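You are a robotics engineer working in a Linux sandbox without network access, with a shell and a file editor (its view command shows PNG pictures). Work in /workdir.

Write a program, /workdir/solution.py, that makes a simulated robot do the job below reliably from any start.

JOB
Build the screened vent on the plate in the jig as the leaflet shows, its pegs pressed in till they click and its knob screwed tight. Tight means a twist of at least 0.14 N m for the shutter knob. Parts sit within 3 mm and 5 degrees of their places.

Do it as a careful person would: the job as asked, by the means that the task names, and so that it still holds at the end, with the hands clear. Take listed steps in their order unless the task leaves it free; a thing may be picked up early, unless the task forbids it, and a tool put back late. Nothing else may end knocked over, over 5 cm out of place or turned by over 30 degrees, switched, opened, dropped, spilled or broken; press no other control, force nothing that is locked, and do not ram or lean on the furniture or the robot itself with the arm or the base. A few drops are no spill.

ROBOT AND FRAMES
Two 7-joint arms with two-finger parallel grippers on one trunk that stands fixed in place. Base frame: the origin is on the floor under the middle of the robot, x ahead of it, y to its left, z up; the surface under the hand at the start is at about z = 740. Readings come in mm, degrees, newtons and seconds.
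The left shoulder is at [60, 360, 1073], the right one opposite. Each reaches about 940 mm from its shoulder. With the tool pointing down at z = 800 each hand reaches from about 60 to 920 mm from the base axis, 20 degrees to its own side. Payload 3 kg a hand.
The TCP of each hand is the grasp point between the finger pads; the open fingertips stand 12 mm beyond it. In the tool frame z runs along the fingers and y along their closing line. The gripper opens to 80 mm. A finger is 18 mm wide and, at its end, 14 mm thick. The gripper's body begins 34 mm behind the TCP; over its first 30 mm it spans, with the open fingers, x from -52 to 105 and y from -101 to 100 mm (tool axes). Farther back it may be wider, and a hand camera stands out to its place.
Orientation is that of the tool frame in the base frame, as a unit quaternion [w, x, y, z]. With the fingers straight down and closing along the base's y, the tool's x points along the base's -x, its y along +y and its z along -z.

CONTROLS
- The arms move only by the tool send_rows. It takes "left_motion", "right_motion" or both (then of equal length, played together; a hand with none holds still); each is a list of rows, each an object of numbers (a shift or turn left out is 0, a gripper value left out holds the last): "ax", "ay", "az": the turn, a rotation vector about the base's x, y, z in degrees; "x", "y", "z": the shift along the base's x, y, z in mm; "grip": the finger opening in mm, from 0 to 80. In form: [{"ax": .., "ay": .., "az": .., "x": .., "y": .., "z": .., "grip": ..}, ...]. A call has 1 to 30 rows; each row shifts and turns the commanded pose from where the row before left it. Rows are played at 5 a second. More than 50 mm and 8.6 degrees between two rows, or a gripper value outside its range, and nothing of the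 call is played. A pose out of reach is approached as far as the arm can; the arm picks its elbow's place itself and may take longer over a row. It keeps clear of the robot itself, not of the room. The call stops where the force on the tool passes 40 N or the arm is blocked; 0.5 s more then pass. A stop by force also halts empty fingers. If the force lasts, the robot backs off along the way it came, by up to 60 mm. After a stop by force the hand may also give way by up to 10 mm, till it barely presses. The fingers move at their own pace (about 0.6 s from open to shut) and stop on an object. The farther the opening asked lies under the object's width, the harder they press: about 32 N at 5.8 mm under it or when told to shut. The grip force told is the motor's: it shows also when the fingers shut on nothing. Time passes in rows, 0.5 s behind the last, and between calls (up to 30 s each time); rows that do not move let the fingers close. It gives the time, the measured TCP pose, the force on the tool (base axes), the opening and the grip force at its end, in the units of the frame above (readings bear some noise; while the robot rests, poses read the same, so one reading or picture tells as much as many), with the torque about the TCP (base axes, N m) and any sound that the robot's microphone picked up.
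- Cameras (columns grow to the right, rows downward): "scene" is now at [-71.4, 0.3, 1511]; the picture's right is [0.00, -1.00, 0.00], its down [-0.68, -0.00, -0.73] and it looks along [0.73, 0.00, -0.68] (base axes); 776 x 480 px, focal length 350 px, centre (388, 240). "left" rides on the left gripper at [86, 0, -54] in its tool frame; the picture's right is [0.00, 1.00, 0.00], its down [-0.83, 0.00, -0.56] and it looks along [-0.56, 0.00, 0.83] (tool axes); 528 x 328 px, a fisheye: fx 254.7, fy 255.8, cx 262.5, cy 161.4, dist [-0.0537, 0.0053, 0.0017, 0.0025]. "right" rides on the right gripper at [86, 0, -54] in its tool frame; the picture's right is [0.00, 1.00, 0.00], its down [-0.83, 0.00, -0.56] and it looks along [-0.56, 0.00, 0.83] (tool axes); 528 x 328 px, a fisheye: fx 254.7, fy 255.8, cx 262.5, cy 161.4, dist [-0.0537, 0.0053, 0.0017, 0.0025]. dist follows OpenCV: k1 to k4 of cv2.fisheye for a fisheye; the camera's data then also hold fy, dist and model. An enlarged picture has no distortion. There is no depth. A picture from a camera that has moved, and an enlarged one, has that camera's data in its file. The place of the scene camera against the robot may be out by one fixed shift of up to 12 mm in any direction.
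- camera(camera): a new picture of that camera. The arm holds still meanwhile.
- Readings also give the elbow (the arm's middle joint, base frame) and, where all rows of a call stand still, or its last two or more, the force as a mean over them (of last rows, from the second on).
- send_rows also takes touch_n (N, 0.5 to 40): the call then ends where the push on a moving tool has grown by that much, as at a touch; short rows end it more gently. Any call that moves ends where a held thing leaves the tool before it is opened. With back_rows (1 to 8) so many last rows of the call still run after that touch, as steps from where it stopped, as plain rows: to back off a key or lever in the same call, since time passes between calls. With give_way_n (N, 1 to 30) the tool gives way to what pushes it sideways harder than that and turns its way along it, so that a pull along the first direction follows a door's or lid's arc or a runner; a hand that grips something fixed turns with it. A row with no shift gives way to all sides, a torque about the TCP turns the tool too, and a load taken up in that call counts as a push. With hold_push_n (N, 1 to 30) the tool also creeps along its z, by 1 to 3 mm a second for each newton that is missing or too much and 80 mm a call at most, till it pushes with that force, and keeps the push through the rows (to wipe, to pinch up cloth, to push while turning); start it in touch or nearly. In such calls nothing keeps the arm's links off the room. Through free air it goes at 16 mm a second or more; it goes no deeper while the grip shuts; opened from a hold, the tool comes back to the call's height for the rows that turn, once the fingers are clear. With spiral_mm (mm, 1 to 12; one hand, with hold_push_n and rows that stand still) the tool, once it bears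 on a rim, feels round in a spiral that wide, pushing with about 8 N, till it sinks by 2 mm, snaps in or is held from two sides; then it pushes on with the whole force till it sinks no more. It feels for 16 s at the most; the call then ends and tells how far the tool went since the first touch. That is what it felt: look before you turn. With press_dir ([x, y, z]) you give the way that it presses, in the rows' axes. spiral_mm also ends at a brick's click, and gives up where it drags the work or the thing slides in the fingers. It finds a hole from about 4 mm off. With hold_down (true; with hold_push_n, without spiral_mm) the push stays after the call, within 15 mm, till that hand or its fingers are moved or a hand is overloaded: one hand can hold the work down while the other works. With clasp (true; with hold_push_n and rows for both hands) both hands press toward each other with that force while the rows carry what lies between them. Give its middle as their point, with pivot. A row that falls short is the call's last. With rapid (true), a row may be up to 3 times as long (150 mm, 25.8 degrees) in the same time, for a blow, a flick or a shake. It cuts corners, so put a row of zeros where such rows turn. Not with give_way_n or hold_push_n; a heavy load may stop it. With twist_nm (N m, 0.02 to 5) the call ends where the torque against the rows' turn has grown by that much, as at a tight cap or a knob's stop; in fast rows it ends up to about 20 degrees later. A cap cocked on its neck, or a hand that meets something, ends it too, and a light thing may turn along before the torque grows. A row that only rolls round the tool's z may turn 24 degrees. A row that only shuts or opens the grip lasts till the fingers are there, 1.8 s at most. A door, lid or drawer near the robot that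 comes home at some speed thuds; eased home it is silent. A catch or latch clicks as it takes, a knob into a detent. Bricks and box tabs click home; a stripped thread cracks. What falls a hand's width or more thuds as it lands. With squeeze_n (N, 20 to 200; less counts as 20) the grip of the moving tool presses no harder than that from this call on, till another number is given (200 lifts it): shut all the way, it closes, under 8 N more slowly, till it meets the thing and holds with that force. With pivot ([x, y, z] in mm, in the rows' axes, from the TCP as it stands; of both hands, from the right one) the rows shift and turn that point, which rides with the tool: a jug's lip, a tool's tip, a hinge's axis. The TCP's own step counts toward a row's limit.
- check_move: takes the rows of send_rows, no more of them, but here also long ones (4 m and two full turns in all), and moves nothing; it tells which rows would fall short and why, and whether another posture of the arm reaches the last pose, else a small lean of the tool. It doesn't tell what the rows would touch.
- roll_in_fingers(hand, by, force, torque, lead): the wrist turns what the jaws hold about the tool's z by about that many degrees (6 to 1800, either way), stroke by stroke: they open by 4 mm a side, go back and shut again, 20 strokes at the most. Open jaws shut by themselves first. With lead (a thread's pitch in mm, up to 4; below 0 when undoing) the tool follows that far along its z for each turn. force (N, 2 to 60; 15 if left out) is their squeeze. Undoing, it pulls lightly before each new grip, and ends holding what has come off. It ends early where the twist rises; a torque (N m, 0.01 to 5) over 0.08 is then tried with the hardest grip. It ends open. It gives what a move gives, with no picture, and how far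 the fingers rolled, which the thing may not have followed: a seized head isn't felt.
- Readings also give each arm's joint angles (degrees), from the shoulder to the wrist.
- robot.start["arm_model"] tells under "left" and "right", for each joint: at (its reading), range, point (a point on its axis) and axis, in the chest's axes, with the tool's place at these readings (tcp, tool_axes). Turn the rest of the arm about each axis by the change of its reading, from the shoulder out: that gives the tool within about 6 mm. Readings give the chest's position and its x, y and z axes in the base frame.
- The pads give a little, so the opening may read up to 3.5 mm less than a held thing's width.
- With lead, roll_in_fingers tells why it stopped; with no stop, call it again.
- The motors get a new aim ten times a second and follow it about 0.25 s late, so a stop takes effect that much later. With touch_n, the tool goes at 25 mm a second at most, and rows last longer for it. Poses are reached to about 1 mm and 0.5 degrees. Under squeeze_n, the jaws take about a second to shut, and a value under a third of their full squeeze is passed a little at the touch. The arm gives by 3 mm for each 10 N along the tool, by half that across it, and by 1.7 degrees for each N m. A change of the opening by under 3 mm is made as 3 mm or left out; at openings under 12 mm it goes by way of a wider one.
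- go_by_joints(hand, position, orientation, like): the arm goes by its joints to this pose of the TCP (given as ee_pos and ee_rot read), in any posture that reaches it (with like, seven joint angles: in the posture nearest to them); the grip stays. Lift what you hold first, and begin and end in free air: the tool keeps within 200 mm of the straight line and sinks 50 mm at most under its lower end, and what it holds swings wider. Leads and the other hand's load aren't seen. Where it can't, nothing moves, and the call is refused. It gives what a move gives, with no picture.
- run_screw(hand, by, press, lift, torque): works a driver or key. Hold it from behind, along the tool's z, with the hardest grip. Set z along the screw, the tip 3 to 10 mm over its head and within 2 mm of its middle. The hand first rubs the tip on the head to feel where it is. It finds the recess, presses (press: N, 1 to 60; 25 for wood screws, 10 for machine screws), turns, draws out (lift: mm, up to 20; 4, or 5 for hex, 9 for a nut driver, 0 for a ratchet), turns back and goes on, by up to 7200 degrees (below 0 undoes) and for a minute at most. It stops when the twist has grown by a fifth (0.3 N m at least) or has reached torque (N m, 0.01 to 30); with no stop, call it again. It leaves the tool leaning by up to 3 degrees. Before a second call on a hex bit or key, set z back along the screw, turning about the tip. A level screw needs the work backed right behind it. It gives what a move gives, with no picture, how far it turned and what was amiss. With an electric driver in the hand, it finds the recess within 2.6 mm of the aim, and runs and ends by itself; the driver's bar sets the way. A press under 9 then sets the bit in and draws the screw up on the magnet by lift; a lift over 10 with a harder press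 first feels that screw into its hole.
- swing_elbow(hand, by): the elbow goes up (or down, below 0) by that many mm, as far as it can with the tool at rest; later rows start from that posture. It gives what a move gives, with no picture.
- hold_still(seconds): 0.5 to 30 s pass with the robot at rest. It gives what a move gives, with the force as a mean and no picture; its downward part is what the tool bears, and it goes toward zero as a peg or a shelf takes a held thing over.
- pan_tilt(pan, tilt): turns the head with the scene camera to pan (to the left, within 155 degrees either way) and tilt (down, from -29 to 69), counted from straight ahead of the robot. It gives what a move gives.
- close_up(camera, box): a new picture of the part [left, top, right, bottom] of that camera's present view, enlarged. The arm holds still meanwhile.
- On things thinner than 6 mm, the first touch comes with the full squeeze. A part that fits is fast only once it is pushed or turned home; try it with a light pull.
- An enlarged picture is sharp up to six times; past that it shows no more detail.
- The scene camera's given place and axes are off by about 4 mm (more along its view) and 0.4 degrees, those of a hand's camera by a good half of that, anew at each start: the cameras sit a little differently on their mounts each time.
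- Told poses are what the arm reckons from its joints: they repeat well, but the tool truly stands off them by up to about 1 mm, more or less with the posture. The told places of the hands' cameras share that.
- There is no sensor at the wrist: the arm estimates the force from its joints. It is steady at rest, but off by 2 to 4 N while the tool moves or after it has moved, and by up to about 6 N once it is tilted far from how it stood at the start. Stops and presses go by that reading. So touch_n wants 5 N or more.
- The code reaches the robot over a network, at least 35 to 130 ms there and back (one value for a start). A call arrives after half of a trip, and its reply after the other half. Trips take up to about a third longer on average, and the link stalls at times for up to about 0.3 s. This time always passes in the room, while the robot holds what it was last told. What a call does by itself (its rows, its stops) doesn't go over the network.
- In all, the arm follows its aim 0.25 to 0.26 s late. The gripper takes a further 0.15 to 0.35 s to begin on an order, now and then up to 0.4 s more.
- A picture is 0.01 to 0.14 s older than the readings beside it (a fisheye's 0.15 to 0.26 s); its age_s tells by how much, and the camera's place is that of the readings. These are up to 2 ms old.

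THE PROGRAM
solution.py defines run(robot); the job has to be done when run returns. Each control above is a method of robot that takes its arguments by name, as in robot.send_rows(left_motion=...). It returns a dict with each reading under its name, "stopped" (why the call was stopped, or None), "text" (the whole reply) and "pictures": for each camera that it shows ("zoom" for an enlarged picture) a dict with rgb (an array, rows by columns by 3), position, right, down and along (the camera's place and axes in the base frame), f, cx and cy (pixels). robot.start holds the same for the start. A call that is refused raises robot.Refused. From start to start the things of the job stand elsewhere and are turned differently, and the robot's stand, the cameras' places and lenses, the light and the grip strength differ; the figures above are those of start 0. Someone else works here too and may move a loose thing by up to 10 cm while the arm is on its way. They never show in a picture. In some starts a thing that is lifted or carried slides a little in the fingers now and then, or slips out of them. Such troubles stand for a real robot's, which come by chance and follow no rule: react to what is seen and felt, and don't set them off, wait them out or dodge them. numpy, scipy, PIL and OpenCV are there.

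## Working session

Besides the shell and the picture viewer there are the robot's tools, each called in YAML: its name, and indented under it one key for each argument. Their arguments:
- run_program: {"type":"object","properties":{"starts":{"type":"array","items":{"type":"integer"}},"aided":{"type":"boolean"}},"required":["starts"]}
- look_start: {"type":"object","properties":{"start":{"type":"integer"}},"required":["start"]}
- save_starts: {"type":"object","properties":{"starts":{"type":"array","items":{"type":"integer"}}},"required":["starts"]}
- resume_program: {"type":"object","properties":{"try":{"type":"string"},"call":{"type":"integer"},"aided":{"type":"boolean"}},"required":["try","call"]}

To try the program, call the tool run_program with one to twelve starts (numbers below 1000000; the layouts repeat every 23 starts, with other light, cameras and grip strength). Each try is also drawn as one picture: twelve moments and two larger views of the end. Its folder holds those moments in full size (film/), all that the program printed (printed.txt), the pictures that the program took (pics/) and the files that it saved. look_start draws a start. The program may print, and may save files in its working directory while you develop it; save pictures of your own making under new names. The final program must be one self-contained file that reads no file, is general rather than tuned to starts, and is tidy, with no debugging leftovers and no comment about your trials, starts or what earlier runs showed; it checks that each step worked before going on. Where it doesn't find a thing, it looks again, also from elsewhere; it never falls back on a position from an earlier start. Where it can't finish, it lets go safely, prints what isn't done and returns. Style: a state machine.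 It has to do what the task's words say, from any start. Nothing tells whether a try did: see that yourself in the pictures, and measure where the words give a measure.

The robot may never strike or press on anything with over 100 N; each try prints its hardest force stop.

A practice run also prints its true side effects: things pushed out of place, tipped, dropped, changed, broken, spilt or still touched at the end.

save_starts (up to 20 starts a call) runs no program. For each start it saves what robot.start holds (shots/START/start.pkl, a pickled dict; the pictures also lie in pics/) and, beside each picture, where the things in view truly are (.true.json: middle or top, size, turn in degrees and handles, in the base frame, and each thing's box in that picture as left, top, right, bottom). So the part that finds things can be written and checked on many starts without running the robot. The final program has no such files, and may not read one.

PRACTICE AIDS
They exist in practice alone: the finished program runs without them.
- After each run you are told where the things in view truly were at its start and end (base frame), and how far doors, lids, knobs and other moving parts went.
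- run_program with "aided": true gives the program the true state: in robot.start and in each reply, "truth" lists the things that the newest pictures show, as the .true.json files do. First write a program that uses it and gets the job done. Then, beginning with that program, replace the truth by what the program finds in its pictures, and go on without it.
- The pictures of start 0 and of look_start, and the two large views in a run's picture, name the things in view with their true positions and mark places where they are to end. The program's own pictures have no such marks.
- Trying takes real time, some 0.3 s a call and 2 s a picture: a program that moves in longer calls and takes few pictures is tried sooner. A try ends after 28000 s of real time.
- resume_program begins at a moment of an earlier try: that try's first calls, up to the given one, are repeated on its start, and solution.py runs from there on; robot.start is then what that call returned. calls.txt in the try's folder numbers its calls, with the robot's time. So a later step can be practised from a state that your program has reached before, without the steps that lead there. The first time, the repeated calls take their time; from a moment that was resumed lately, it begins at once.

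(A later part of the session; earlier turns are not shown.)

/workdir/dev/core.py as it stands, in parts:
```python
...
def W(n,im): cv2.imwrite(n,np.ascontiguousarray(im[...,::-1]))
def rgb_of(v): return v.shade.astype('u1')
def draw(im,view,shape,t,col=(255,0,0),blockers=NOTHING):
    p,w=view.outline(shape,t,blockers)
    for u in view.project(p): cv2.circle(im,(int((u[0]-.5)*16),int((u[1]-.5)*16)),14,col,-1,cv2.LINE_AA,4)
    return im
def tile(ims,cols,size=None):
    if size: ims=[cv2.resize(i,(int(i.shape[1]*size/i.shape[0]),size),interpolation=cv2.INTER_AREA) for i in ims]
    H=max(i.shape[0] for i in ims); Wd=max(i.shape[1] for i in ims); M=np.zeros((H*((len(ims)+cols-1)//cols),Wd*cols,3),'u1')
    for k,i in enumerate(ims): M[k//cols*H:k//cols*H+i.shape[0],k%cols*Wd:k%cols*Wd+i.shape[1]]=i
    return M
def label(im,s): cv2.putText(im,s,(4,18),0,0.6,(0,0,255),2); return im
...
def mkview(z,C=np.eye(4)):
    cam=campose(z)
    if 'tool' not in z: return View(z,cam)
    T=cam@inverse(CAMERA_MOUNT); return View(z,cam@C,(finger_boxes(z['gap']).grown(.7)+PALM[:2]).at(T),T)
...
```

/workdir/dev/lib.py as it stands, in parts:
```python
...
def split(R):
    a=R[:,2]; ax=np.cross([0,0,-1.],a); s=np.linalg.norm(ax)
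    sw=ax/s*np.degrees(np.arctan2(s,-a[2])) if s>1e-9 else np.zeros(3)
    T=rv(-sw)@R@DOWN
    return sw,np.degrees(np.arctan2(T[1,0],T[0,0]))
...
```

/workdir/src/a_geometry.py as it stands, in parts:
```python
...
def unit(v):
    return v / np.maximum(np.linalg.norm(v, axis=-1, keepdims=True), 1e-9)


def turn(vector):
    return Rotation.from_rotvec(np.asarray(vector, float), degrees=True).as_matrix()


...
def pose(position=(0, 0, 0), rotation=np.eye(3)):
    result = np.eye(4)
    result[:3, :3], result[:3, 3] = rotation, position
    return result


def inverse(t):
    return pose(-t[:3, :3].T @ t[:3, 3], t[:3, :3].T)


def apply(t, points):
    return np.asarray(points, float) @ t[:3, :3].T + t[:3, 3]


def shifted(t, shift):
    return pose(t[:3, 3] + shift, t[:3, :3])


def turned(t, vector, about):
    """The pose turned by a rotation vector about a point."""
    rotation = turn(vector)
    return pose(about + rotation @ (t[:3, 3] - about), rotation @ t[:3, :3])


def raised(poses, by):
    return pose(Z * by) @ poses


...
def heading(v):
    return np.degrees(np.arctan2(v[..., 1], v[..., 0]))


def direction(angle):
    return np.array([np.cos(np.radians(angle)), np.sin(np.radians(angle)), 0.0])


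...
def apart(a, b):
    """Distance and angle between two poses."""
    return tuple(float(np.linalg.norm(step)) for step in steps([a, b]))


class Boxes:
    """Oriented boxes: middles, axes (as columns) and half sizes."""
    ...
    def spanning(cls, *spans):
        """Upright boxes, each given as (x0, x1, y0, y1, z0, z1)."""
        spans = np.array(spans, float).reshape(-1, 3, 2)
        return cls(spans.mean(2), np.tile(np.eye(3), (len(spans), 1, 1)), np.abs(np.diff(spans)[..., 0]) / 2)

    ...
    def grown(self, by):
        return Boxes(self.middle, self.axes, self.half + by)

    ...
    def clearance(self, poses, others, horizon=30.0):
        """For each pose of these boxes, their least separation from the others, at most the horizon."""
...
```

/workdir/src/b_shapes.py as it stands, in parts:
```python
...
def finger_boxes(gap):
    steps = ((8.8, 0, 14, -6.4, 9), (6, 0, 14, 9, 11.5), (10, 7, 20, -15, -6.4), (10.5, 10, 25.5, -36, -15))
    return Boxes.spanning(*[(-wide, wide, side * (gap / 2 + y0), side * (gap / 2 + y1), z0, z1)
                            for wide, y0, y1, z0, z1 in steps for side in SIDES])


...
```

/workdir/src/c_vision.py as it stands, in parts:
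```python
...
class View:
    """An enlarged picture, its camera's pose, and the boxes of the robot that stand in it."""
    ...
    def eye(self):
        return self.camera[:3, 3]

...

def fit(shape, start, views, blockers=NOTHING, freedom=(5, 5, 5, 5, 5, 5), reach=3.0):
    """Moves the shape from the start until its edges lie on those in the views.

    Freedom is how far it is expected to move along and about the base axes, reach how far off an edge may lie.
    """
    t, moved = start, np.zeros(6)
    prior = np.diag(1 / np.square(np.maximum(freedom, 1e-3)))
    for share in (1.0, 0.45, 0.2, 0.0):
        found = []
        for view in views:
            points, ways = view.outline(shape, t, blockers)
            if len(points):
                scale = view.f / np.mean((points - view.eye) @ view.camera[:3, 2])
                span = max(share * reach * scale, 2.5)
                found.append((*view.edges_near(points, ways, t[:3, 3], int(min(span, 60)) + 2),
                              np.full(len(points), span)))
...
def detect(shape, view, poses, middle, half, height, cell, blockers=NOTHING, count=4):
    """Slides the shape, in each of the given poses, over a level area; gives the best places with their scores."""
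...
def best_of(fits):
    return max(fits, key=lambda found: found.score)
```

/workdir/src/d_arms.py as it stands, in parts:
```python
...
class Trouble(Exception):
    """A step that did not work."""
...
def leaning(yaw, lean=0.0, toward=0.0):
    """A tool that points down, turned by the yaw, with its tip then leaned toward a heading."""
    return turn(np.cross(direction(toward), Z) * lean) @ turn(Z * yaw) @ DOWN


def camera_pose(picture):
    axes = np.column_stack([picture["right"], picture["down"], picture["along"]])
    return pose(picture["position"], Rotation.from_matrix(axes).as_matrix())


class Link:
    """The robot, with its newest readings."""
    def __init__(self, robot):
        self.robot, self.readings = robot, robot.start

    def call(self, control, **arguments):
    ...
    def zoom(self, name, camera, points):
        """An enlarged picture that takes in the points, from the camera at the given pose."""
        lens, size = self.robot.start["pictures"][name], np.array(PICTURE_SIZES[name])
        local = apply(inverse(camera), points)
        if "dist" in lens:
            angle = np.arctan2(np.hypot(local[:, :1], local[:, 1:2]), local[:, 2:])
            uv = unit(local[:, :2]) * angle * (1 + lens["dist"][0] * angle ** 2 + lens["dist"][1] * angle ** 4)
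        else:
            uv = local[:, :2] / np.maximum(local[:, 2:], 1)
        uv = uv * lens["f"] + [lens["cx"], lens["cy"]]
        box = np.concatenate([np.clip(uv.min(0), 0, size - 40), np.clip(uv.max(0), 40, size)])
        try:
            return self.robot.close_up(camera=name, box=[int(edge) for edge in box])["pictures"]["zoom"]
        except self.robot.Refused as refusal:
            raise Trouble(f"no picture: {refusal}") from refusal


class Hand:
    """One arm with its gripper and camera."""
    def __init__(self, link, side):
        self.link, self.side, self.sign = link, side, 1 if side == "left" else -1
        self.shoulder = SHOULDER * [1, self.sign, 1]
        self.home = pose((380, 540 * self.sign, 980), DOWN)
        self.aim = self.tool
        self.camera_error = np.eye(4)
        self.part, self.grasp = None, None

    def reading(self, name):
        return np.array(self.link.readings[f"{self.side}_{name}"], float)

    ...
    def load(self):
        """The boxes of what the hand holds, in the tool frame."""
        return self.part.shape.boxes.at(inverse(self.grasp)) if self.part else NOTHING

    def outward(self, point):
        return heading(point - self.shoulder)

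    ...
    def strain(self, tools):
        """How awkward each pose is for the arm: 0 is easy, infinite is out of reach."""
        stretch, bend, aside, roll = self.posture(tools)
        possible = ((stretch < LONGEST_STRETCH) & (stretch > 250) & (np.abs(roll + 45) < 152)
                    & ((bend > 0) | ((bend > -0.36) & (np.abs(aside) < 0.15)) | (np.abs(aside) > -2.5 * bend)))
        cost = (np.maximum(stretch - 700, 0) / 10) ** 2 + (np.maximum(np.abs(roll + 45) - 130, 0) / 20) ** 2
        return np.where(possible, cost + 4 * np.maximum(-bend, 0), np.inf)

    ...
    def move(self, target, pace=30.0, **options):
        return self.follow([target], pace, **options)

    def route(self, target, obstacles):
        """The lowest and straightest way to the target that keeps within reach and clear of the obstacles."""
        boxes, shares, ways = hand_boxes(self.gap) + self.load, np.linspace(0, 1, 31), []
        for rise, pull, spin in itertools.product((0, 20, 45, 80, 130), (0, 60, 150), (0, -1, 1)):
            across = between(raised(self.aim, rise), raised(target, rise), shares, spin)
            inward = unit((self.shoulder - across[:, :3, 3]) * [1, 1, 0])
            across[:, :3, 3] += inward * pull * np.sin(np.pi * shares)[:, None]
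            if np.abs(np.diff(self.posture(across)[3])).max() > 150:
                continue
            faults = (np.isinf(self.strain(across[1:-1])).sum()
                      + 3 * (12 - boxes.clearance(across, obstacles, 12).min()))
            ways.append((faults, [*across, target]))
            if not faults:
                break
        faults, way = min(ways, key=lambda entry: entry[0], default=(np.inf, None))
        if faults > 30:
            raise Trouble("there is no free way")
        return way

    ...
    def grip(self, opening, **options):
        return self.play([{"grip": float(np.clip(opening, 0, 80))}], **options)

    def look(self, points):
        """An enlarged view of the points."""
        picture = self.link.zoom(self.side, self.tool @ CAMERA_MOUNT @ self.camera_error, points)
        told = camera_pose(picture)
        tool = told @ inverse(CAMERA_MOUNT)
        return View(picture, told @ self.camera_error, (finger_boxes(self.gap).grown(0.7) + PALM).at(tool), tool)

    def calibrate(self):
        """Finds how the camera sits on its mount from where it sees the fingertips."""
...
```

```bash
cd /workdir
python - <<'E'
s=open('src/d_arms.py').read()
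s=s.replace("& ((bend > 0) | ((bend > -0.36) & (np.abs(aside) < 0.15)) | (np.abs(aside) > -2.5 * bend)))","& ((bend > 0.05) | (self.sign * aside > 0.08)))")
s=s.replace('''    def route(self''','''    def correct(self, target, pace=8.0, **options):
        """Moves by what the tool still lacks of the target."""
        return self.move(target @ inverse(self.tool) @ self.aim, pace, rest=1, **options)

    def route(self''')
s=s.replace("self.robot, self.readings = robot, robot.start\n","self.robot, self.readings, self.lenses = robot, robot.start, robot.start[\"pictures\"]\n")
s=s.replace('self.robot.start["pictures"][name]','self.lenses[name]')
s=s.replace("        self.aim = self.tool\n        self.camera_error","        self.aim, self.first_joints = self.tool, self.reading(\"joint angles\")\n        self.camera_error")
open('src/d_arms.py','w').write(s)
s=open('src/c_vision.py').read()
s=s.replace("freedom=(5, 5, 5, 5, 5, 5), reach=3.0):","freedom=(5, 5, 5, 5, 5, 5), reach=3.0, axes=np.eye(3)):")
s=s.replace("along and about the base axes, reach","along and about the axes, reach")
s=s.replace("    prior = np.diag(1 / np.square(np.maximum(freedom, 1e-3)))\n","    both = np.kron(np.eye(2), axes)\n    prior = both / np.square(np.maximum(freedom, 1e-3)) @ both.T\n")
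open('src/c_vision.py','w').write(s)
E
cat > /tmp/m4.py <<'E'
import sys; sys.path.insert(0,'dev')
from core import *
L=pickle.load(open('/tmp/looks.pkl','rb')); SH={s.name:s for s in (JIG,SCREEN,SHUTTER,GUIDE,KNOB,PEG)}
def poses(sh):
    if sh is PEG: return [pose((0,0,748),turn(Z*a)@turn(Y*82)) for a in range(0,360,8)],748,1.0
    if sh is KNOB: return [pose((0,0,740))],772,1.0
    z={SCREEN:754,SHUTTER:747,GUIDE:740}[sh]
    return [pose((0,0,z),turn(Z*a)) for a in np.arange(0,180,3)],z+sh.boxes.half[0,2]*2,2.0
T={n:[] for n in SH}; Fa={n:[] for n in SH}
for o in L:
    v=mkview(o[2],o[3]); sh=SH[o[1]]; T[o[1]].append(fit(sh,o[4],[v],freedom=(3,3,1,3,3,3)).score)
    same=[p for p in L if p[0]==o[0]]
    for s2 in (PEG,KNOB) if sh in (PEG,KNOB) else (PEG,KNOB,SCREEN,SHUTTER,GUIDE):
        bl=NOTHING
        for p in same:
            if p[1]==s2.name: bl=bl+s2.boxes.at(p[4]).grown(2)
        ps,h,c=poses(s2); r=30 if sh in (PEG,KNOB) else 90
        C=detect(s2,v,ps,o[4][:3,3],(r,r),h,c,bl,count=3)
        if C: Fa[s2.name].append(best_of(fit(s2,t,[v],bl,freedom=(3,3,1,5,5,5)) for _,t in C).score)
for n in SH: print(n,np.sort(T[n])[:6].round(2),'false',np.sort(Fa[n])[::-1][:8].round(2))
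E
python /tmp/m1.py >/dev/null; python /tmp/m4.py
```

```text
jig [0.75 0.75 0.79 0.8  0.8  0.8 ] false []
screen [0.79 0.8  0.81 0.83 0.84 0.84] false [0.61 0.59 0.57 0.57 0.54 0.53 0.52 0.5 ]
shutter [0.58 0.65 0.67 0.68 0.69 0.72] false [0.52 0.52 0.51 0.51 0.5  0.48 0.48 0.34]
guide [0.42 0.44 0.46 0.47 0.51 0.51] false [0.47 0.47 0.47 0.45 0.45 0.44 0.43 0.43]
knob [0.73 0.74 0.78 0.79 0.8  0.8 ] false [0.37 0.35 0.35 0.34 0.33 0.3  0.29 0.27]
peg [0.37 0.45 0.46 0.47 0.49 0.5 ] false [0.47 0.39 0.38 0.38 0.38 0.37 0.37 0.37]
```

```bash
cd /workdir && cat > src/e_bench.py <<'E'

# ---------------------------------------------------------------- what stands on the bench

TABLE_HEIGHT = 740.0
TABLE = Boxes.spanning((250, 1400, -900, 900, 640, TABLE_HEIGHT))
HEADROOM = Boxes.spanning((250, 1400, -900, 900, 640, TABLE_HEIGHT + 28))
WORK_MIDDLE, WORK_HALF = np.array([700, 0, TABLE_HEIGHT]), np.array([310, 580])


class Habit(NamedTuple):
    """How a shape lies: its heights and tilt, the yaws that look different, and the least score of a true fit."""
    heights: tuple
    tilt: float
    yaws: range
    least_score: float


HABITS = {
    JIG: Habit((PLATE_HIGH,), 0, range(-90, 90, 3), 0.5),
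    RACK: Habit((0,), 0, range(0, 180, 3), 0.35),
    STAND: Habit((0,), 0, range(0, 180, 3), 0.3),
    LEAFLET: Habit((0,), 0, range(-30, 31, 3), 0.2),
    SCREEN: Habit((0, 14), 0, range(0, 180, 3), 0.55),
    SHUTTER: Habit((0, 10), 0, range(0, 180, 3), 0.42),
    GUIDE: Habit((0,), 0, range(0, 180, 3), 0.33),
    KNOB: Habit((0,), 0, range(1), 0.5),
    PEG: Habit((8,), 82, range(0, 360, 10), 0.36),
}


def lying(shape, place, yaw):
    """The pose of a shape that lies on the table."""
    habit = HABITS[shape]
    return pose((*place[:2], TABLE_HEIGHT + habit.heights[0]), turn(Z * yaw) @ turn(Y * habit.tilt))


def square(middle, half):
    return middle + np.array([(a * half, b * half, 0) for a in SIDES for b in SIDES])


def spot(shape, view, middle, half, cell, blockers, count):
    """The likeliest poses of a shape that lies within an area."""
    habit, found = HABITS[shape], []
    for height in habit.heights:
        poses = [raised(lying(shape, (0, 0), yaw), height - habit.heights[0]) for yaw in habit.yaws]
        level = apply(poses[0], shape.boxes.middle[0])[2] if shape is not LEAFLET else TABLE_HEIGHT + 50
        found += detect(shape, view, poses, middle, half, level, cell, blockers, count)
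    return sorted(found, key=lambda entry: -entry[0])[:count]


def settle(shape, start, views, blockers):
    """Fits a shape that lies level or leans on something, whichever way round."""
    level = pose(start[:3, 3], lying(shape, (0, 0), heading(start[:3, 1]) - 90)[:3, :3])
    levels = [level, turned(level, Z * 180, level[:3, 3])] if shape is GUIDE else [level]
    flat = best_of(fit(shape, t, views, blockers, (5, 5, 3, 0, 0, 5)) for t in levels)
    if shape in (JIG, RACK, STAND):
        return flat
    pitches, rolls = ((-20, 0, 10), (0,)) if shape is PEG else ((-7, 0, 7), (-6, 0, 6))
    starts = [turned(flat.pose, flat.pose[:3, :3] @ (roll, pitch, 0), flat.pose[:3, 3])
              for pitch in pitches for roll in rolls]
    leaning_fit = best_of(fit(shape, t, views, blockers) for t in [start, *starts])
    return flat if flat.score > leaning_fit.score - 0.04 else leaning_fit


class Thing:
    """A shape at a pose. Until it has been seen from close by, the pose is rough."""

    def __init__(self, shape, t):
        self.shape, self.pose, self.rough, self.built_in = shape, t, True, False

    @property
    def boxes(self):
        return self.shape.boxes.at(self.pose)

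    @property
    def corners(self):
        return self.boxes.corners().reshape(-1, 3)

    @property
    def middle(self):
        return self.corners.mean(0)

    def put(self, t):
        """Takes the pose; a turned part's frame is spun so that its y axis is level."""
        level = np.cross(Z, t[:3, 2])
        if len(self.shape.profile) and np.linalg.norm(level) > 0.2:
            t = pose(t[:3, 3], np.column_stack([np.cross(unit(level), t[:3, 2]), unit(level), t[:3, 2]]))
        self.pose = t


class Bench:
    """The things on the bench, and the looking that finds them."""

    def __init__(self, link):
        self.link, self.things = link, []
        self.hands = [Hand(link, "left"), Hand(link, "right")]
        self.scene_camera = camera_pose(link.lenses["scene"])
        self.scene_shift = np.zeros(3)

    def all(self, shape):
        return [thing for thing in self.things if thing.shape is shape]

    def boxes(self, *without, rough=True):
        held = [hand.part for hand in self.hands]
        return sum((thing.boxes for thing in self.things
                    if thing not in without and thing not in held and (rough or not thing.rough)), NOTHING)

    def blockers(self, *without):
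        return self.boxes(*without, rough=False)

    def park(self, hand):
        if apart(hand.aim, hand.home)[0] > 20:
            hand.travel(hand.home, self.boxes() + HEADROOM)

    def travel(self, hand, target):
        """Brings a hand to a pose over the bench, with the other one out of the way."""
        self.park(next(other for other in self.hands if other is not hand))
        hand.travel(target, self.boxes() + HEADROOM)

    def nearest_hand(self, point):
        return min(self.hands, key=lambda hand: np.linalg.norm(point - hand.shoulder))

    def look_down(self, point, half, aside=0.0):
        """A view from above of a square about the point; aside swings the camera sideways about it."""
        hand = self.nearest_hand(point)
        distance, toward = max(190.0, 2.1 * half), hand.outward(point)
        first_lean = np.clip((np.linalg.norm((point - hand.shoulder)[:2]) - 500) / 10, 0, 30)
        for lean, slant in itertools.product((first_lean, 38), (22, 12, 2)):
            rotation = leaning(toward + 180 + 20 * hand.sign, lean, toward)
            eye = point - distance * rotation @ turn(-Y * slant) @ Z + aside * hand.sign * direction(toward + 90)
            target = pose(eye - rotation @ CAMERA_MOUNT[:3, 3], rotation)
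            if np.isfinite(hand.strain(target)[0]):
                break
        if hand.gap < 70:
            hand.grip(80)
        self.travel(hand, target)
        return hand.look(square(point, half))

    def recognise(self, thing, view, half):
        """The best fit of the thing within some distance of where it was."""
        shape, blockers = thing.shape, self.blockers(thing)
        cell = 1.0 if len(shape.profile) else 2.0
        starts = [t for _, t in spot(shape, view, thing.pose[:3, 3], (half, half), cell, blockers, 3)]
        return best_of(settle(shape, t, [view], blockers) for t in [thing.pose, *starts])

    def measure(self, thing):
        """Looks at a thing from two sides, where it was last seen; tells whether it is there."""
        half, least = thing.shape.radius + 15, HABITS[thing.shape].least_score
        first = self.look_down(thing.middle, half)
        found = self.recognise(thing, first, 25)
        if found.score < least:
            return False
        second = self.look_down(Thing(thing.shape, found.pose).middle, half, aside=90)
        found = settle(thing.shape, found.pose, [first, second], self.blockers(thing))
        if found.score < 0.8 * least:
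            return False
        thing.put(found.pose)
        thing.rough = False
        return True

    def adopt(self, shape, t):
        """Checks a guess from close by, and keeps the thing if it is there."""
        thing = Thing(shape, t)
        if any(np.linalg.norm(other.middle - thing.middle) < 14 for other in self.all(shape)):
            return False
        if self.measure(thing) and all(np.linalg.norm(other.middle - thing.middle) > 8 for other in self.all(shape)):
            self.things.append(thing)
            return True
        return False

    def scene_view(self, middle, half):
        for hand in self.hands:
            self.park(hand)
        corners = middle + np.array([(a * half[0], b * half[1], 0) for a in SIDES for b in SIDES])
        picture = self.link.zoom("scene", shifted(self.scene_camera, self.scene_shift), corners)
        return View(picture, shifted(camera_pose(picture), self.scene_shift))

    def guesses(self, shape, views, count):
        """Likely poses of a shape in the scene camera's views, given with the areas that they cover; best first."""
        small, blockers, found = len(shape.profile) > 0, self.boxes(), []
        tilt = 4 if shape in (SHUTTER, PEG) else 0
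        for view, middle, half in views:
            for score, t in spot(shape, view, middle, half, 1.5 if small else 3.0, blockers, 4):
                better = fit(shape, t, [view], blockers, (6, 6, 0, tilt, tilt, 5), 2.5 if small else 6)
                found.append((score * better.score, better.pose))
        return [t for _, t in sorted(found, key=lambda entry: -entry[0])[:count]]

    def overview(self):
        return [(self.scene_view(WORK_MIDDLE, WORK_HALF), WORK_MIDDLE, WORK_HALF)]

    def tiles(self):
        half = WORK_HALF / (2, 4)
        middles = [WORK_MIDDLE + (a * half[0], b * half[1], 0) for a in SIDES for b in (-3, -1, 1, 3)]
        return [(self.scene_view(middle, half + 20), middle, half + 5) for middle in middles]

    def sweep(self, shape, wanted, around):
        """Searches the bench with the hands' cameras, outward from a point."""
        places = [np.array([x, y, TABLE_HEIGHT + 10]) for x in (430, 590, 750, 910) for y in range(-510, 511, 170)]
        for place in sorted(places, key=lambda place: np.linalg.norm(place - around)):
            if len(self.all(shape)) >= wanted:
                return
            view, blockers = self.look_down(place, 75 + shape.radius), self.blockers()
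            for _, t in spot(shape, view, place, (90, 90), 1.2 if len(shape.profile) else 2.5, blockers, 3):
                found = settle(shape, t, [view], blockers)
                if found.score > HABITS[shape].least_score and len(self.all(shape)) < wanted:
                    self.adopt(shape, found.pose)

    def search(self, shape, wanted, around, views=None):
        """Looks for things of a shape until the wanted number is known: first with the head, then with the hands."""
        if len(self.all(shape)) < wanted:
            views = views or (self.tiles() if len(shape.profile) else self.overview())
            for t in self.guesses(shape, views, wanted - len(self.all(shape)) + 2):
                if len(self.all(shape)) < wanted:
                    self.adopt(shape, t)
        self.sweep(shape, wanted, around)
        return len(self.all(shape)) >= wanted

    def survey(self):
        """Finds the fixtures and the parts."""
        self.things, self.scene_shift = [], np.zeros(3)
        views = self.overview()
        for shape in (JIG, RACK, SCREEN, SHUTTER, GUIDE, GUIDE, STAND):
            self.things += [Thing(shape, t) for t in self.guesses(shape, views, 1)]
        jig, rough_place = self.things[0], self.things[0].pose[:3, 3]
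        behind = [(views[0][0], rough_place + 160 * X, (110, 220))]
        self.things += [Thing(LEAFLET, t) for t in self.guesses(LEAFLET, behind, 1)]
        if not self.measure(jig):
            raise Trouble("the jig was not found")
        self.scene_shift = (jig.pose[:3, 3] - rough_place) * [1, 1, 0]
        for thing in self.things[1:]:
            thing.pose = shifted(thing.pose, self.scene_shift)
        for thing in sorted(self.things[1:], key=lambda thing: (thing.shape is STAND, thing.middle[1])):
            if thing.shape is not LEAFLET and not self.measure(thing) and thing.shape not in (RACK, STAND):
                self.things.remove(thing)
        views = self.tiles()
        self.search(KNOB, 1, jig.middle, views)
        self.search(PEG, 4, jig.middle - 80 * X, views)
E
cat > src/f_grasps.py <<'E'

# ---------------------------------------------------------------- grasps

TIP_CENTRE, TIP_RADIUS = np.array([0, 0, 7.0]), 4.5
BODY = PALM + WRIST + CAMERA_BODY


class Grasps(NamedTuple):
    """Tool poses in a part's frame, the part's width there, the opening to come with, and what each costs."""
    tools: np.ndarray
    widths: np.ndarray
    openings: np.ndarray
    costs: np.ndarray

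    @classmethod
    def of(cls, entries):
        return cls(*(np.array(column) for column in zip(*entries)))

    def best(self, costs, count):
        """The cheapest few at the given costs."""
        order = np.argsort(costs)[:count]
        order = order[np.isfinite(costs[order])]
        return Grasps(self.tools[order], self.widths[order], self.openings[order], costs[order])


class Plan(NamedTuple):
    """Which hand takes a part how, and the pose that it is to bring it to."""
    cost: float = np.inf
    hand: Hand = None
    grasp: np.ndarray = None
    width: float = 0.0
    opening: float = 0.0
    goal: np.ndarray = None


def cheapest(plans):
    return min(plans, key=lambda plan: plan.cost, default=Plan())


def fingertips_at(point, rotation):
    """The tool pose that has the lowest line of the pads at the point."""
    drop = TIP_RADIUS + 4.25 * abs(rotation[2, 0])
    return pose(np.add(point, Z * drop) - rotation @ TIP_CENTRE, rotation)


def bar_grasps(shape, depths, rolls=(0,)):
    """Grasps across a long part's width, leaning about the closing line; the first depth is the best."""
    length, width, high = 2 * shape.boxes.half[0]
    return Grasps.of(
        (fingertips_at((share * length, 0, high - depth), turn(X * roll) @ turn(Y * lean) @ turn(Z * flip) @ DOWN),
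         width, width + slack,
         (share / 0.25) ** 2 + (lean / 28) ** 2 + (roll / 6) ** 2 + 2 * (1 - depth / depths[0]) + (slack < 8))
        for share in np.linspace(-0.36, 0.36, 9) for lean in (-40, -30, -20, -10, 0, 10, 20, 30, 40)
        for flip in (0, 180) for depth in depths for roll in rolls for slack in (5, 9))


def knob_grasps(leans):
    return Grasps.of((fingertips_at(Z * 19, turn(Z * yaw) @ turn(Y * lean) @ DOWN), 31, 31 + slack,
                      (lean / 28) ** 2 + (slack < 8))
                     for yaw in range(0, 360, 15) for lean in leans for slack in (6, 12))


def peg_grasps_to_insert():
    """Grasps of the head, slanting toward the tip, with the camera behind the head."""
    def tool(slant):
        rotation = turn(Y * (8 - slant)) @ turn(Y * -8) @ DOWN
        return pose(-rotation @ (2.5, 0, 5.2), rotation)
    return Grasps.of((tool(slant), 16, 16 + slack, ((slant - 54) / 8) ** 2 + (slack < 8))
                     for slant in (50, 54, 60) for slack in (6, 10))


def peg_grasps_to_carry(peg):
    """Grasps of a lying peg by its head, by its shank or by its two ends."""
    entries, back = [], inverse(peg)
    along = heading(peg[:3, 2])
    for (z, width, depth, yaw), skew, lean, flip, slack in itertools.product(
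            ((0, 16, 6, 0), (0, 16, 3.5, 0), (-13, 8, 4.3, 0), (-20, 8, 3.3, 0), (-15, PEG_LONG, 4, 90)),
            (-20, 0, 20), (-45, -30, -15, 0, 15, 30, 45), (0, 180), (6, 10)):
        if skew == 0 or width < PEG_LONG:
            rotation = turn(Z * (along + yaw + skew)) @ turn(Y * lean) @ turn(Z * flip) @ DOWN
            entries.append((back @ fingertips_at(apply(peg, Z * z) - Z * depth, rotation), width,
                            width + slack + abs(skew) / 4,
                            (lean / 28) ** 2 + (skew / 14) ** 2 + (slack < 8) + 1.5 * (depth < 6)))
    return Grasps.of(entries)


def rate(hand, grasps, t, obstacles, own):
    """The cost of each grasp of a part at pose t, by reach and clearance; infinite where it cannot be made."""
    tools = t @ grasps.tools
    costs = hand.strain(tools) if len(tools) else np.zeros(0)
    for opening in np.unique(grasps.openings):
        some = np.isfinite(costs) & (grasps.openings == opening)
        if some.any():
            fingers = finger_boxes(opening)
            below = fingers.clearance(tools[some], obstacles, 1)
            aside = fingers.clearance(raised(tools[some], 4), obstacles, 4)
            body = BODY.clearance(tools[some], obstacles + own.at(t), 14)
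            costs[some] += np.where((below > 0.1) & (aside > 0.8) & (body > 2.5),
                                    0.7 * (4 - aside) + ((14 - body) / 8) ** 2, np.inf)
    return costs
E
cat > dev/harness.py <<'E'
"""dev only: logs calls, draws fits, saves state for resume"""
import sys,time,pickle,os,traceback,contextlib
import core
from core import *
LOG=open('log.txt','w',buffering=1); N=[0]; DRAWN=[]; DEPTH=[0]; TRUTH=[None]
def log(*a): print('%4d'%N[0],' '*DEPTH[0],*a,file=LOG)
core.log=log
def fmt(a):
    if isinstance(a,np.ndarray):
        if a.shape==(4,4): return '<%.1f %.1f %.1f y%.1f z%s>'%(*a[:3,3],heading(a[:3,1])-90,np.round(a[:3,2],2).tolist())
        return str(np.round(a,1).tolist()) if a.size<7 else 'arr'
    if isinstance(a,Thing): return a.shape.name+fmt(a.pose)
    if isinstance(a,Shape): return a.name
    if isinstance(a,Hand): return a.side
    if isinstance(a,Fit): return 'Fit %.2f n%d %s'%(a.score,a.count,fmt(a.pose))
    if isinstance(a,Plan): return 'Plan %.1f %s g%s op%.0f goal%s'%(a.cost,fmt(a.hand),fmt(a.grasp),a.opening,fmt(a.goal))
    if isinstance(a,(float,np.floating)): return '%.2f'%a
    if isinstance(a,(bool,np.bool_,int,str,type(None))): return str(a)
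    if isinstance(a,(list,tuple)) and len(a)<4 and type(a) in (list,tuple): return '['+', '.join(map(fmt,a))+']'
    return '.'
class Proxy:
    def __init__(s,r): s.r=r; s.start=r.start; s.Refused=r.Refused
    def __getattr__(s,n):
        if n.startswith('__') or n=='r': raise AttributeError(n)
        def f(**k):
            N[0]+=1; r=getattr(s.r,n)(**k)
            if n!='close_up':
                h='left' if 'left_motion' in k or k.get('hand')=='left' else 'right'
                o={a:b for a,b in k.items() if not a.endswith('motion')}
                extra=[l for l in r['text'].split('\n') if not l.startswith(('left_','right_','clock','chest','head')) and l.strip()]
                if o or r['stopped'] or any(w in r['text'] for w in ('click','thud','crack','short')) or VERBOSE:
                    log('  >',n,h,len(k.get(h+'_motion',[])),o,r[h+'_ee_pos'],'F',r[h+'_contact_force'],'T',r[h+'_torque'],'gap',r[h+'_finger_gap'],' | '.join(extra)[:260])
            if r.get('truth'): TRUTH[0]=r['truth']
            return r
        return f
VERBOSE=False
def trace(owner,names):
    for n in names.split():
        def mk(f,n):
            def g(*a,**k):
                args=' '.join(fmt(x) for x in list(a)+list(k.values()) if fmt(x)!='.'); t0=time.process_time()
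                if n.lower() not in QUIET: log(n,args)
                DEPTH[0]+=1
                try: r=f(*a,**k)
                finally: DEPTH[0]-=1
                if r is not None and fmt(r)!='.': log(' =',n if n in QUIET else '',fmt(r),'(%.0fs)'%(time.process_time()-t0) if time.process_time()-t0>4 else '')
                return r
            return g
        if hasattr(owner,n): setattr(owner,n,mk(getattr(owner,n),n))
QUIET=set('recognise plan_direct plan_by_stages see_held see_thing'.split())
_fit=core.fit
def fit2(shape,start,views,blockers=NOTHING,*a,**k):
    F=_fit(shape,start,views,blockers,*a,**k)
    for v in views:
        b=v.__dict__.setdefault('best',{})
        if shape.name not in b or F.score>b[shape.name][1].score: b[shape.name]=(shape,F,blockers)
    return F
core.fit=fit2
_init=View.__init__
def flush(keep=0):
    os.makedirs('v',exist_ok=True)
    while len(DRAWN)>keep:
        n,v=DRAWN.pop(0); im=rgb_of(v); txt=str(n)
        for sh,F,bl in v.__dict__.get('best',{}).values(): draw(im,v,sh,F.pose,blockers=bl); txt+=' %s %.2f'%(sh.name[:3],F.score)
        cv2.imwrite('v/%04d.jpg'%n,label(im,txt)[...,::-1])
        if v.tool is not None: pickle.dump(dict(rgb=rgb_of(v),f=v.f,cx=v.centre[0],cy=v.centre[1],camera=v.camera,tool=v.tool,blockers=(v.blockers.middle,v.blockers.axes,v.blockers.half),best={k:(F.pose,F.score) for k,(s,F,b) in v.__dict__.get('best',{}).items()},truth=v.truth),open('v/%04d.pkl'%n,'wb')) if KEEP else None
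KEEP=True
def init2(s,*a,**k): _init(s,*a,**k); s.truth=TRUTH[0]; DRAWN.append((N[0],s)); flush(12)
View.__init__=init2
class P(pickle.Pickler):
    def persistent_id(s,o): return ('S',o.name) if isinstance(o,Shape) else ('R',) if isinstance(o,Proxy) else None
def save(job): P(open('state%d.pkl'%N[0],'wb')).dump(job); log('SAVED')
def load(path,n,robot):
    class U(pickle.Unpickler):
        def persistent_load(s,i): return robot if i[0]=='R' else getattr(core,i[1].upper())
    N[0]=n; return U(open('/workdir/runs/%s/state%d.pkl'%(path,n),'rb')).load()
trace(Bench,'measure recognise adopt search sweep survey locate')
trace(Hand,'calibrate')
@contextlib.contextmanager
def session():
    try: yield
    except Exception: log(traceback.format_exc()); print(traceback.format_exc()[-600:])
    finally: flush()
E
cat > dev/pics.py <<'E'
import sys,glob,os; sys.path.insert(0,'/workdir/dev')
from core import *
d=glob.glob('/workdir/runs/%s*'%sys.argv[1])[0]; cols=int(sys.argv[2]); size=int(sys.argv[3])
F=sorted(glob.glob(d+'/v/*.jpg')); sel=[]
for a in sys.argv[4:]:
    lo,hi=(a.split('-')+[a])[:2]; sel+=[f for f in F if int(lo)<=int(f[-8:-4])<=int(hi)]
if os.path.exists('/tmp/a.png'): os.remove('/tmp/a.png')
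W('/tmp/a.png',tile([cv2.imread(f)[...,::-1] for f in sel],cols,size))
E
cat > solution.py <<'E'
import sys; sys.path.insert(0,'/workdir/dev')
from harness import *
def run(robot):
  with session():
    b=Bench(Link(Proxy(robot)))
    for h in b.hands: b.park(h); h.calibrate()
    b.survey(); save(b)
    for t in b.things: log(fmt(t),fmt(t.middle))
E
```

```text
(no output)
```

run_program:
  starts: [0]

```text
start 0: the program ran to its end; ended at 139 s after 73 calls; force stops 0; side effects: none; picture: runs/012_start0/film.png
truly, at the start (base frame, mm): insect screen middle [810.0, 188.0, 756.0], turned 0.0 degrees; slotted shutter middle [726.0, 310.0, 759.0], turned 122.0 degrees; rebated guide middle [778.0, -210.0, 749.0], turned -4.0 degrees; rebated guide middle [844.0, -379.0, 749.0], turned 128.0 degrees; headed peg middle [572.0, -110.0, 747.0], turned -136.0 degrees; headed peg middle [591.0, -180.0, 747.0], turned -86.0 degrees; headed peg middle [593.0, 170.0, 747.0], turned -179.0 degrees; headed peg middle [700.0, -29.0, 747.0], turned -73.0 degrees; shutter knob middle [657.0, -303.0, 758.0], turned -9.0 degrees; vent plate middle [810.0, -30.0, 760.0], turned -90.0 degrees
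truly, at the end (base frame, mm): insect screen middle [810.0, 188.0, 756.0], turned 0.0 degrees; slotted shutter middle [726.0, 310.0, 759.0], turned 122.0 degrees; rebated guide middle [778.0, -210.0, 749.0], turned -4.0 degrees; rebated guide middle [844.0, -379.0, 749.0], turned 128.0 degrees; headed peg middle [572.0, -110.0, 747.0], turned -136.0 degrees; headed peg middle [591.0, -180.0, 747.0], turned -86.0 degrees; headed peg middle [593.0, 170.0, 747.0], turned -179.0 degrees; headed peg middle [700.0, -29.0, 747.0], turned -73.0 degrees; shutter knob middle [657.0, -303.0, 758.0], turned -9.0 degrees; vent plate middle [810.0, -30.0, 760.0], turned -90.0 degrees; leaflet middle [1054.0, -42.0, 873.0], turned -90.0 degrees
```

```bash
cd /workdir && cut -c1-200 runs/012_start0/log.txt
```

```text
   1  calibrate left
   3   =  True 
   4  calibrate right
   6   =  True 
   6  survey 
   7   measure jig<792.4 -27.8 768.0 y-0.0 z[0.0, -0.0, 1.0]>
   9     = recognise Fit 0.75 n694 <809.5 -31.6 766.9 y0.0 z[-0.0, 0.0, 1.0]> 
  11    =  True 
  11   measure guide<844.0 -376.4 740.0 y-232.6 z[0.0, -0.0, 1.0]>
  13     = recognise Fit 0.62 n303 <843.3 -379.9 738.8 y-232.1 z[0.0, 0.0, 1.0]> 
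  15    =  True 
  15   measure guide<780.9 -205.2 740.0 y-183.5 z[-0.0, 0.0, 1.0]>
  17     = recognise Fit 0.66 n298 <777.0 -210.9 738.5 y-4.3 z[0.0, -0.0, 1.0]> 
  19    =  True 
  19   measure rack<669.4 -2.3 740.0 y89.9 z[0.0, 0.0, 1.0]>
  21     = recognise Fit 0.60 n258 <669.2 0.0 738.5 y-269.8 z[0.0, -0.0, 1.0]> 
  24    =  True 
  24   measure screen<824.6 187.0 740.0 y0.0 z[0.0, -0.0, 1.0]>
  26     = recognise Fit 0.84 n300 <809.0 186.9 753.5 y-0.2 z[0.0, 0.0, 1.0]> 
  28    =  True 
  28   measure shutter<725.5 303.4 750.0 y-236.6 z[-0.06, -0.0, 1.0]>
  30     = recognise Fit 0.66 n346 <726.4 309.6 747.7 y-238.5 z[-0.07, 0.01, 1.0]> 
  32    =  True 
  32   measure stand<808.5 225.2 740.0 y89.6 z[0.0, 0.0, 1.0]>
  34     = recognise Fit 0.62 n174 <809.3 230.2 740.0 y89.9 z[0.0, 0.0, 1.0]> 
  36    =  True 
  45   search knob 1 [809.4, -31.5, 761.9]
  45    adopt knob <659.8 -301.5 740.0 y-0.0 z[0.0, 0.0, 1.0]>
  45     measure knob<659.8 -301.5 740.0 y-0.0 z[0.0, 0.0, 1.0]>
  47       = recognise Fit 0.75 n84 <656.4 -302.5 739.8 y0.0 z[0.0, -0.0, 1.0]> 
  49      =  True 
  49     =  True 
  49    sweep knob 1 [809.4, -31.5, 761.9]
  49    =  True 
  49   search peg 4 [729.4, -31.5, 761.9]
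  49    adopt peg <574.5 -97.5 748.0 y-259.3 z[-0.18, 0.97, 0.17]>
  49     measure peg<574.5 -97.5 748.0 y-259.3 z[-0.18, 0.97, 0.17]>
  51       = recognise Fit 0.59 n130 <567.6 -96.3 746.4 y-260.2 z[-0.17, 0.98, 0.11]> 
  53      =  True 
  53     =  True 
  53    adopt peg <606.2 154.5 748.0 y-53.3 z[0.59, -0.8, 0.11]>
  53     measure peg<606.2 154.5 748.0 y-53.3 z[0.59, -0.8, 0.11]>
  56       = recognise Fit 0.67 n107 <600.1 157.8 747.3 y-53.4 z[0.58, -0.79, 0.18]> 
  58      =  True 
  58     =  True 
  58    adopt peg <583.5 -172.7 748.0 y-216.0 z[-0.81, 0.59, 0.01]>
  58     measure peg<583.5 -172.7 748.0 y-216.0 z[-0.81, 0.59, 0.01]>
  61       = recognise Fit 0.56 n132 <577.2 -172.4 748.0 y-210.7 z[-0.85, 0.51, 0.14]> 
  63      =  True 
  63     =  True 
  63    adopt peg <570.1 -97.2 748.0 y-261.0 z[-0.16, 0.98, 0.11]>
  63     =  False 
  63    adopt peg <578.3 191.5 748.0 y-228.0 z[-0.66, 0.73, 0.18]>
  63     measure peg<578.3 191.5 748.0 y-228.0 z[-0.66, 0.73, 0.18]>
  66       = recognise Fit 0.18 n94 <577.3 191.0 747.9 y-233.1 z[-0.59, 0.79, 0.14]> 
  66      =  False 
  66     =  False 
  66    adopt peg <584.0 175.4 748.0 y-207.7 z[-0.86, 0.45, 0.22]>
  66     =  False 
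  66    sweep peg 4 [729.4, -31.5, 761.9]
  68     adopt peg <708.9 -16.4 753.3 y58.3 z[0.46, 0.76, 0.46]>
  68      measure peg<708.9 -16.4 753.3 y58.3 z[0.46, 0.76, 0.46]>
  71        = recognise Fit 0.50 n108 <709.5 -17.3 746.0 y53.9 z[0.58, 0.78, 0.23]> 
  73       =  True 
  73      =  True 
  73    =  True (4s)
  73  SAVED
  73  jig<809.4 -31.5 767.3 y0.0 z[-0.0, 0.0, 1.0]> [809.4, -31.5, 761.9]
  73  rack<669.0 0.3 739.0 y-270.0 z[-0.0, 0.0, 1.0]> [669.0, 0.3, 747.5]
  73  screen<809.0 186.9 753.0 y-0.2 z[0.0, 0.0, 1.0]> [809.0, 186.9, 755.5]
  73  shutter<726.4 309.8 747.3 y-238.0 z[-0.13, -0.01, 0.99]> [724.9, 309.7, 758.2]
  73  guide<843.4 -380.0 738.7 y-232.2 z[0.0, 0.0, 1.0]> [843.4, -380.0, 747.7]
  73  guide<776.8 -210.9 738.1 y-4.3 z[0.0, 0.0, 1.0]> [776.8, -210.9, 747.1]
  73  stand<809.2 230.3 739.9 y89.9 z[0.0, 0.0, 1.0]> [809.2, 230.3, 747.1]
  73  leaflet<959.3 -41.8 740.0 y-0.1 z[-0.0, 0.0, 1.0]> [1025.0, -41.9, 874.8]
  73  knob<656.3 -302.4 739.2 y0.0 z[0.0, -0.0, 1.0]> [656.3, -302.4, 757.5]
  73  peg<568.1 -96.1 747.8 y-260.9 z[-0.16, 0.98, 0.14]> [569.8, -106.3, 746.4]
  73  peg<600.1 157.9 747.5 y-54.2 z[0.58, -0.8, 0.14]> [594.0, 166.3, 746.0]
  73  peg<577.4 -172.4 748.7 y-210.8 z[-0.85, 0.51, 0.14]> [586.3, -177.7, 747.2]
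  73  peg<708.7 -18.9 749.7 y51.7 z[0.61, 0.78, 0.14]> [702.2, -27.1, 748.3]
```

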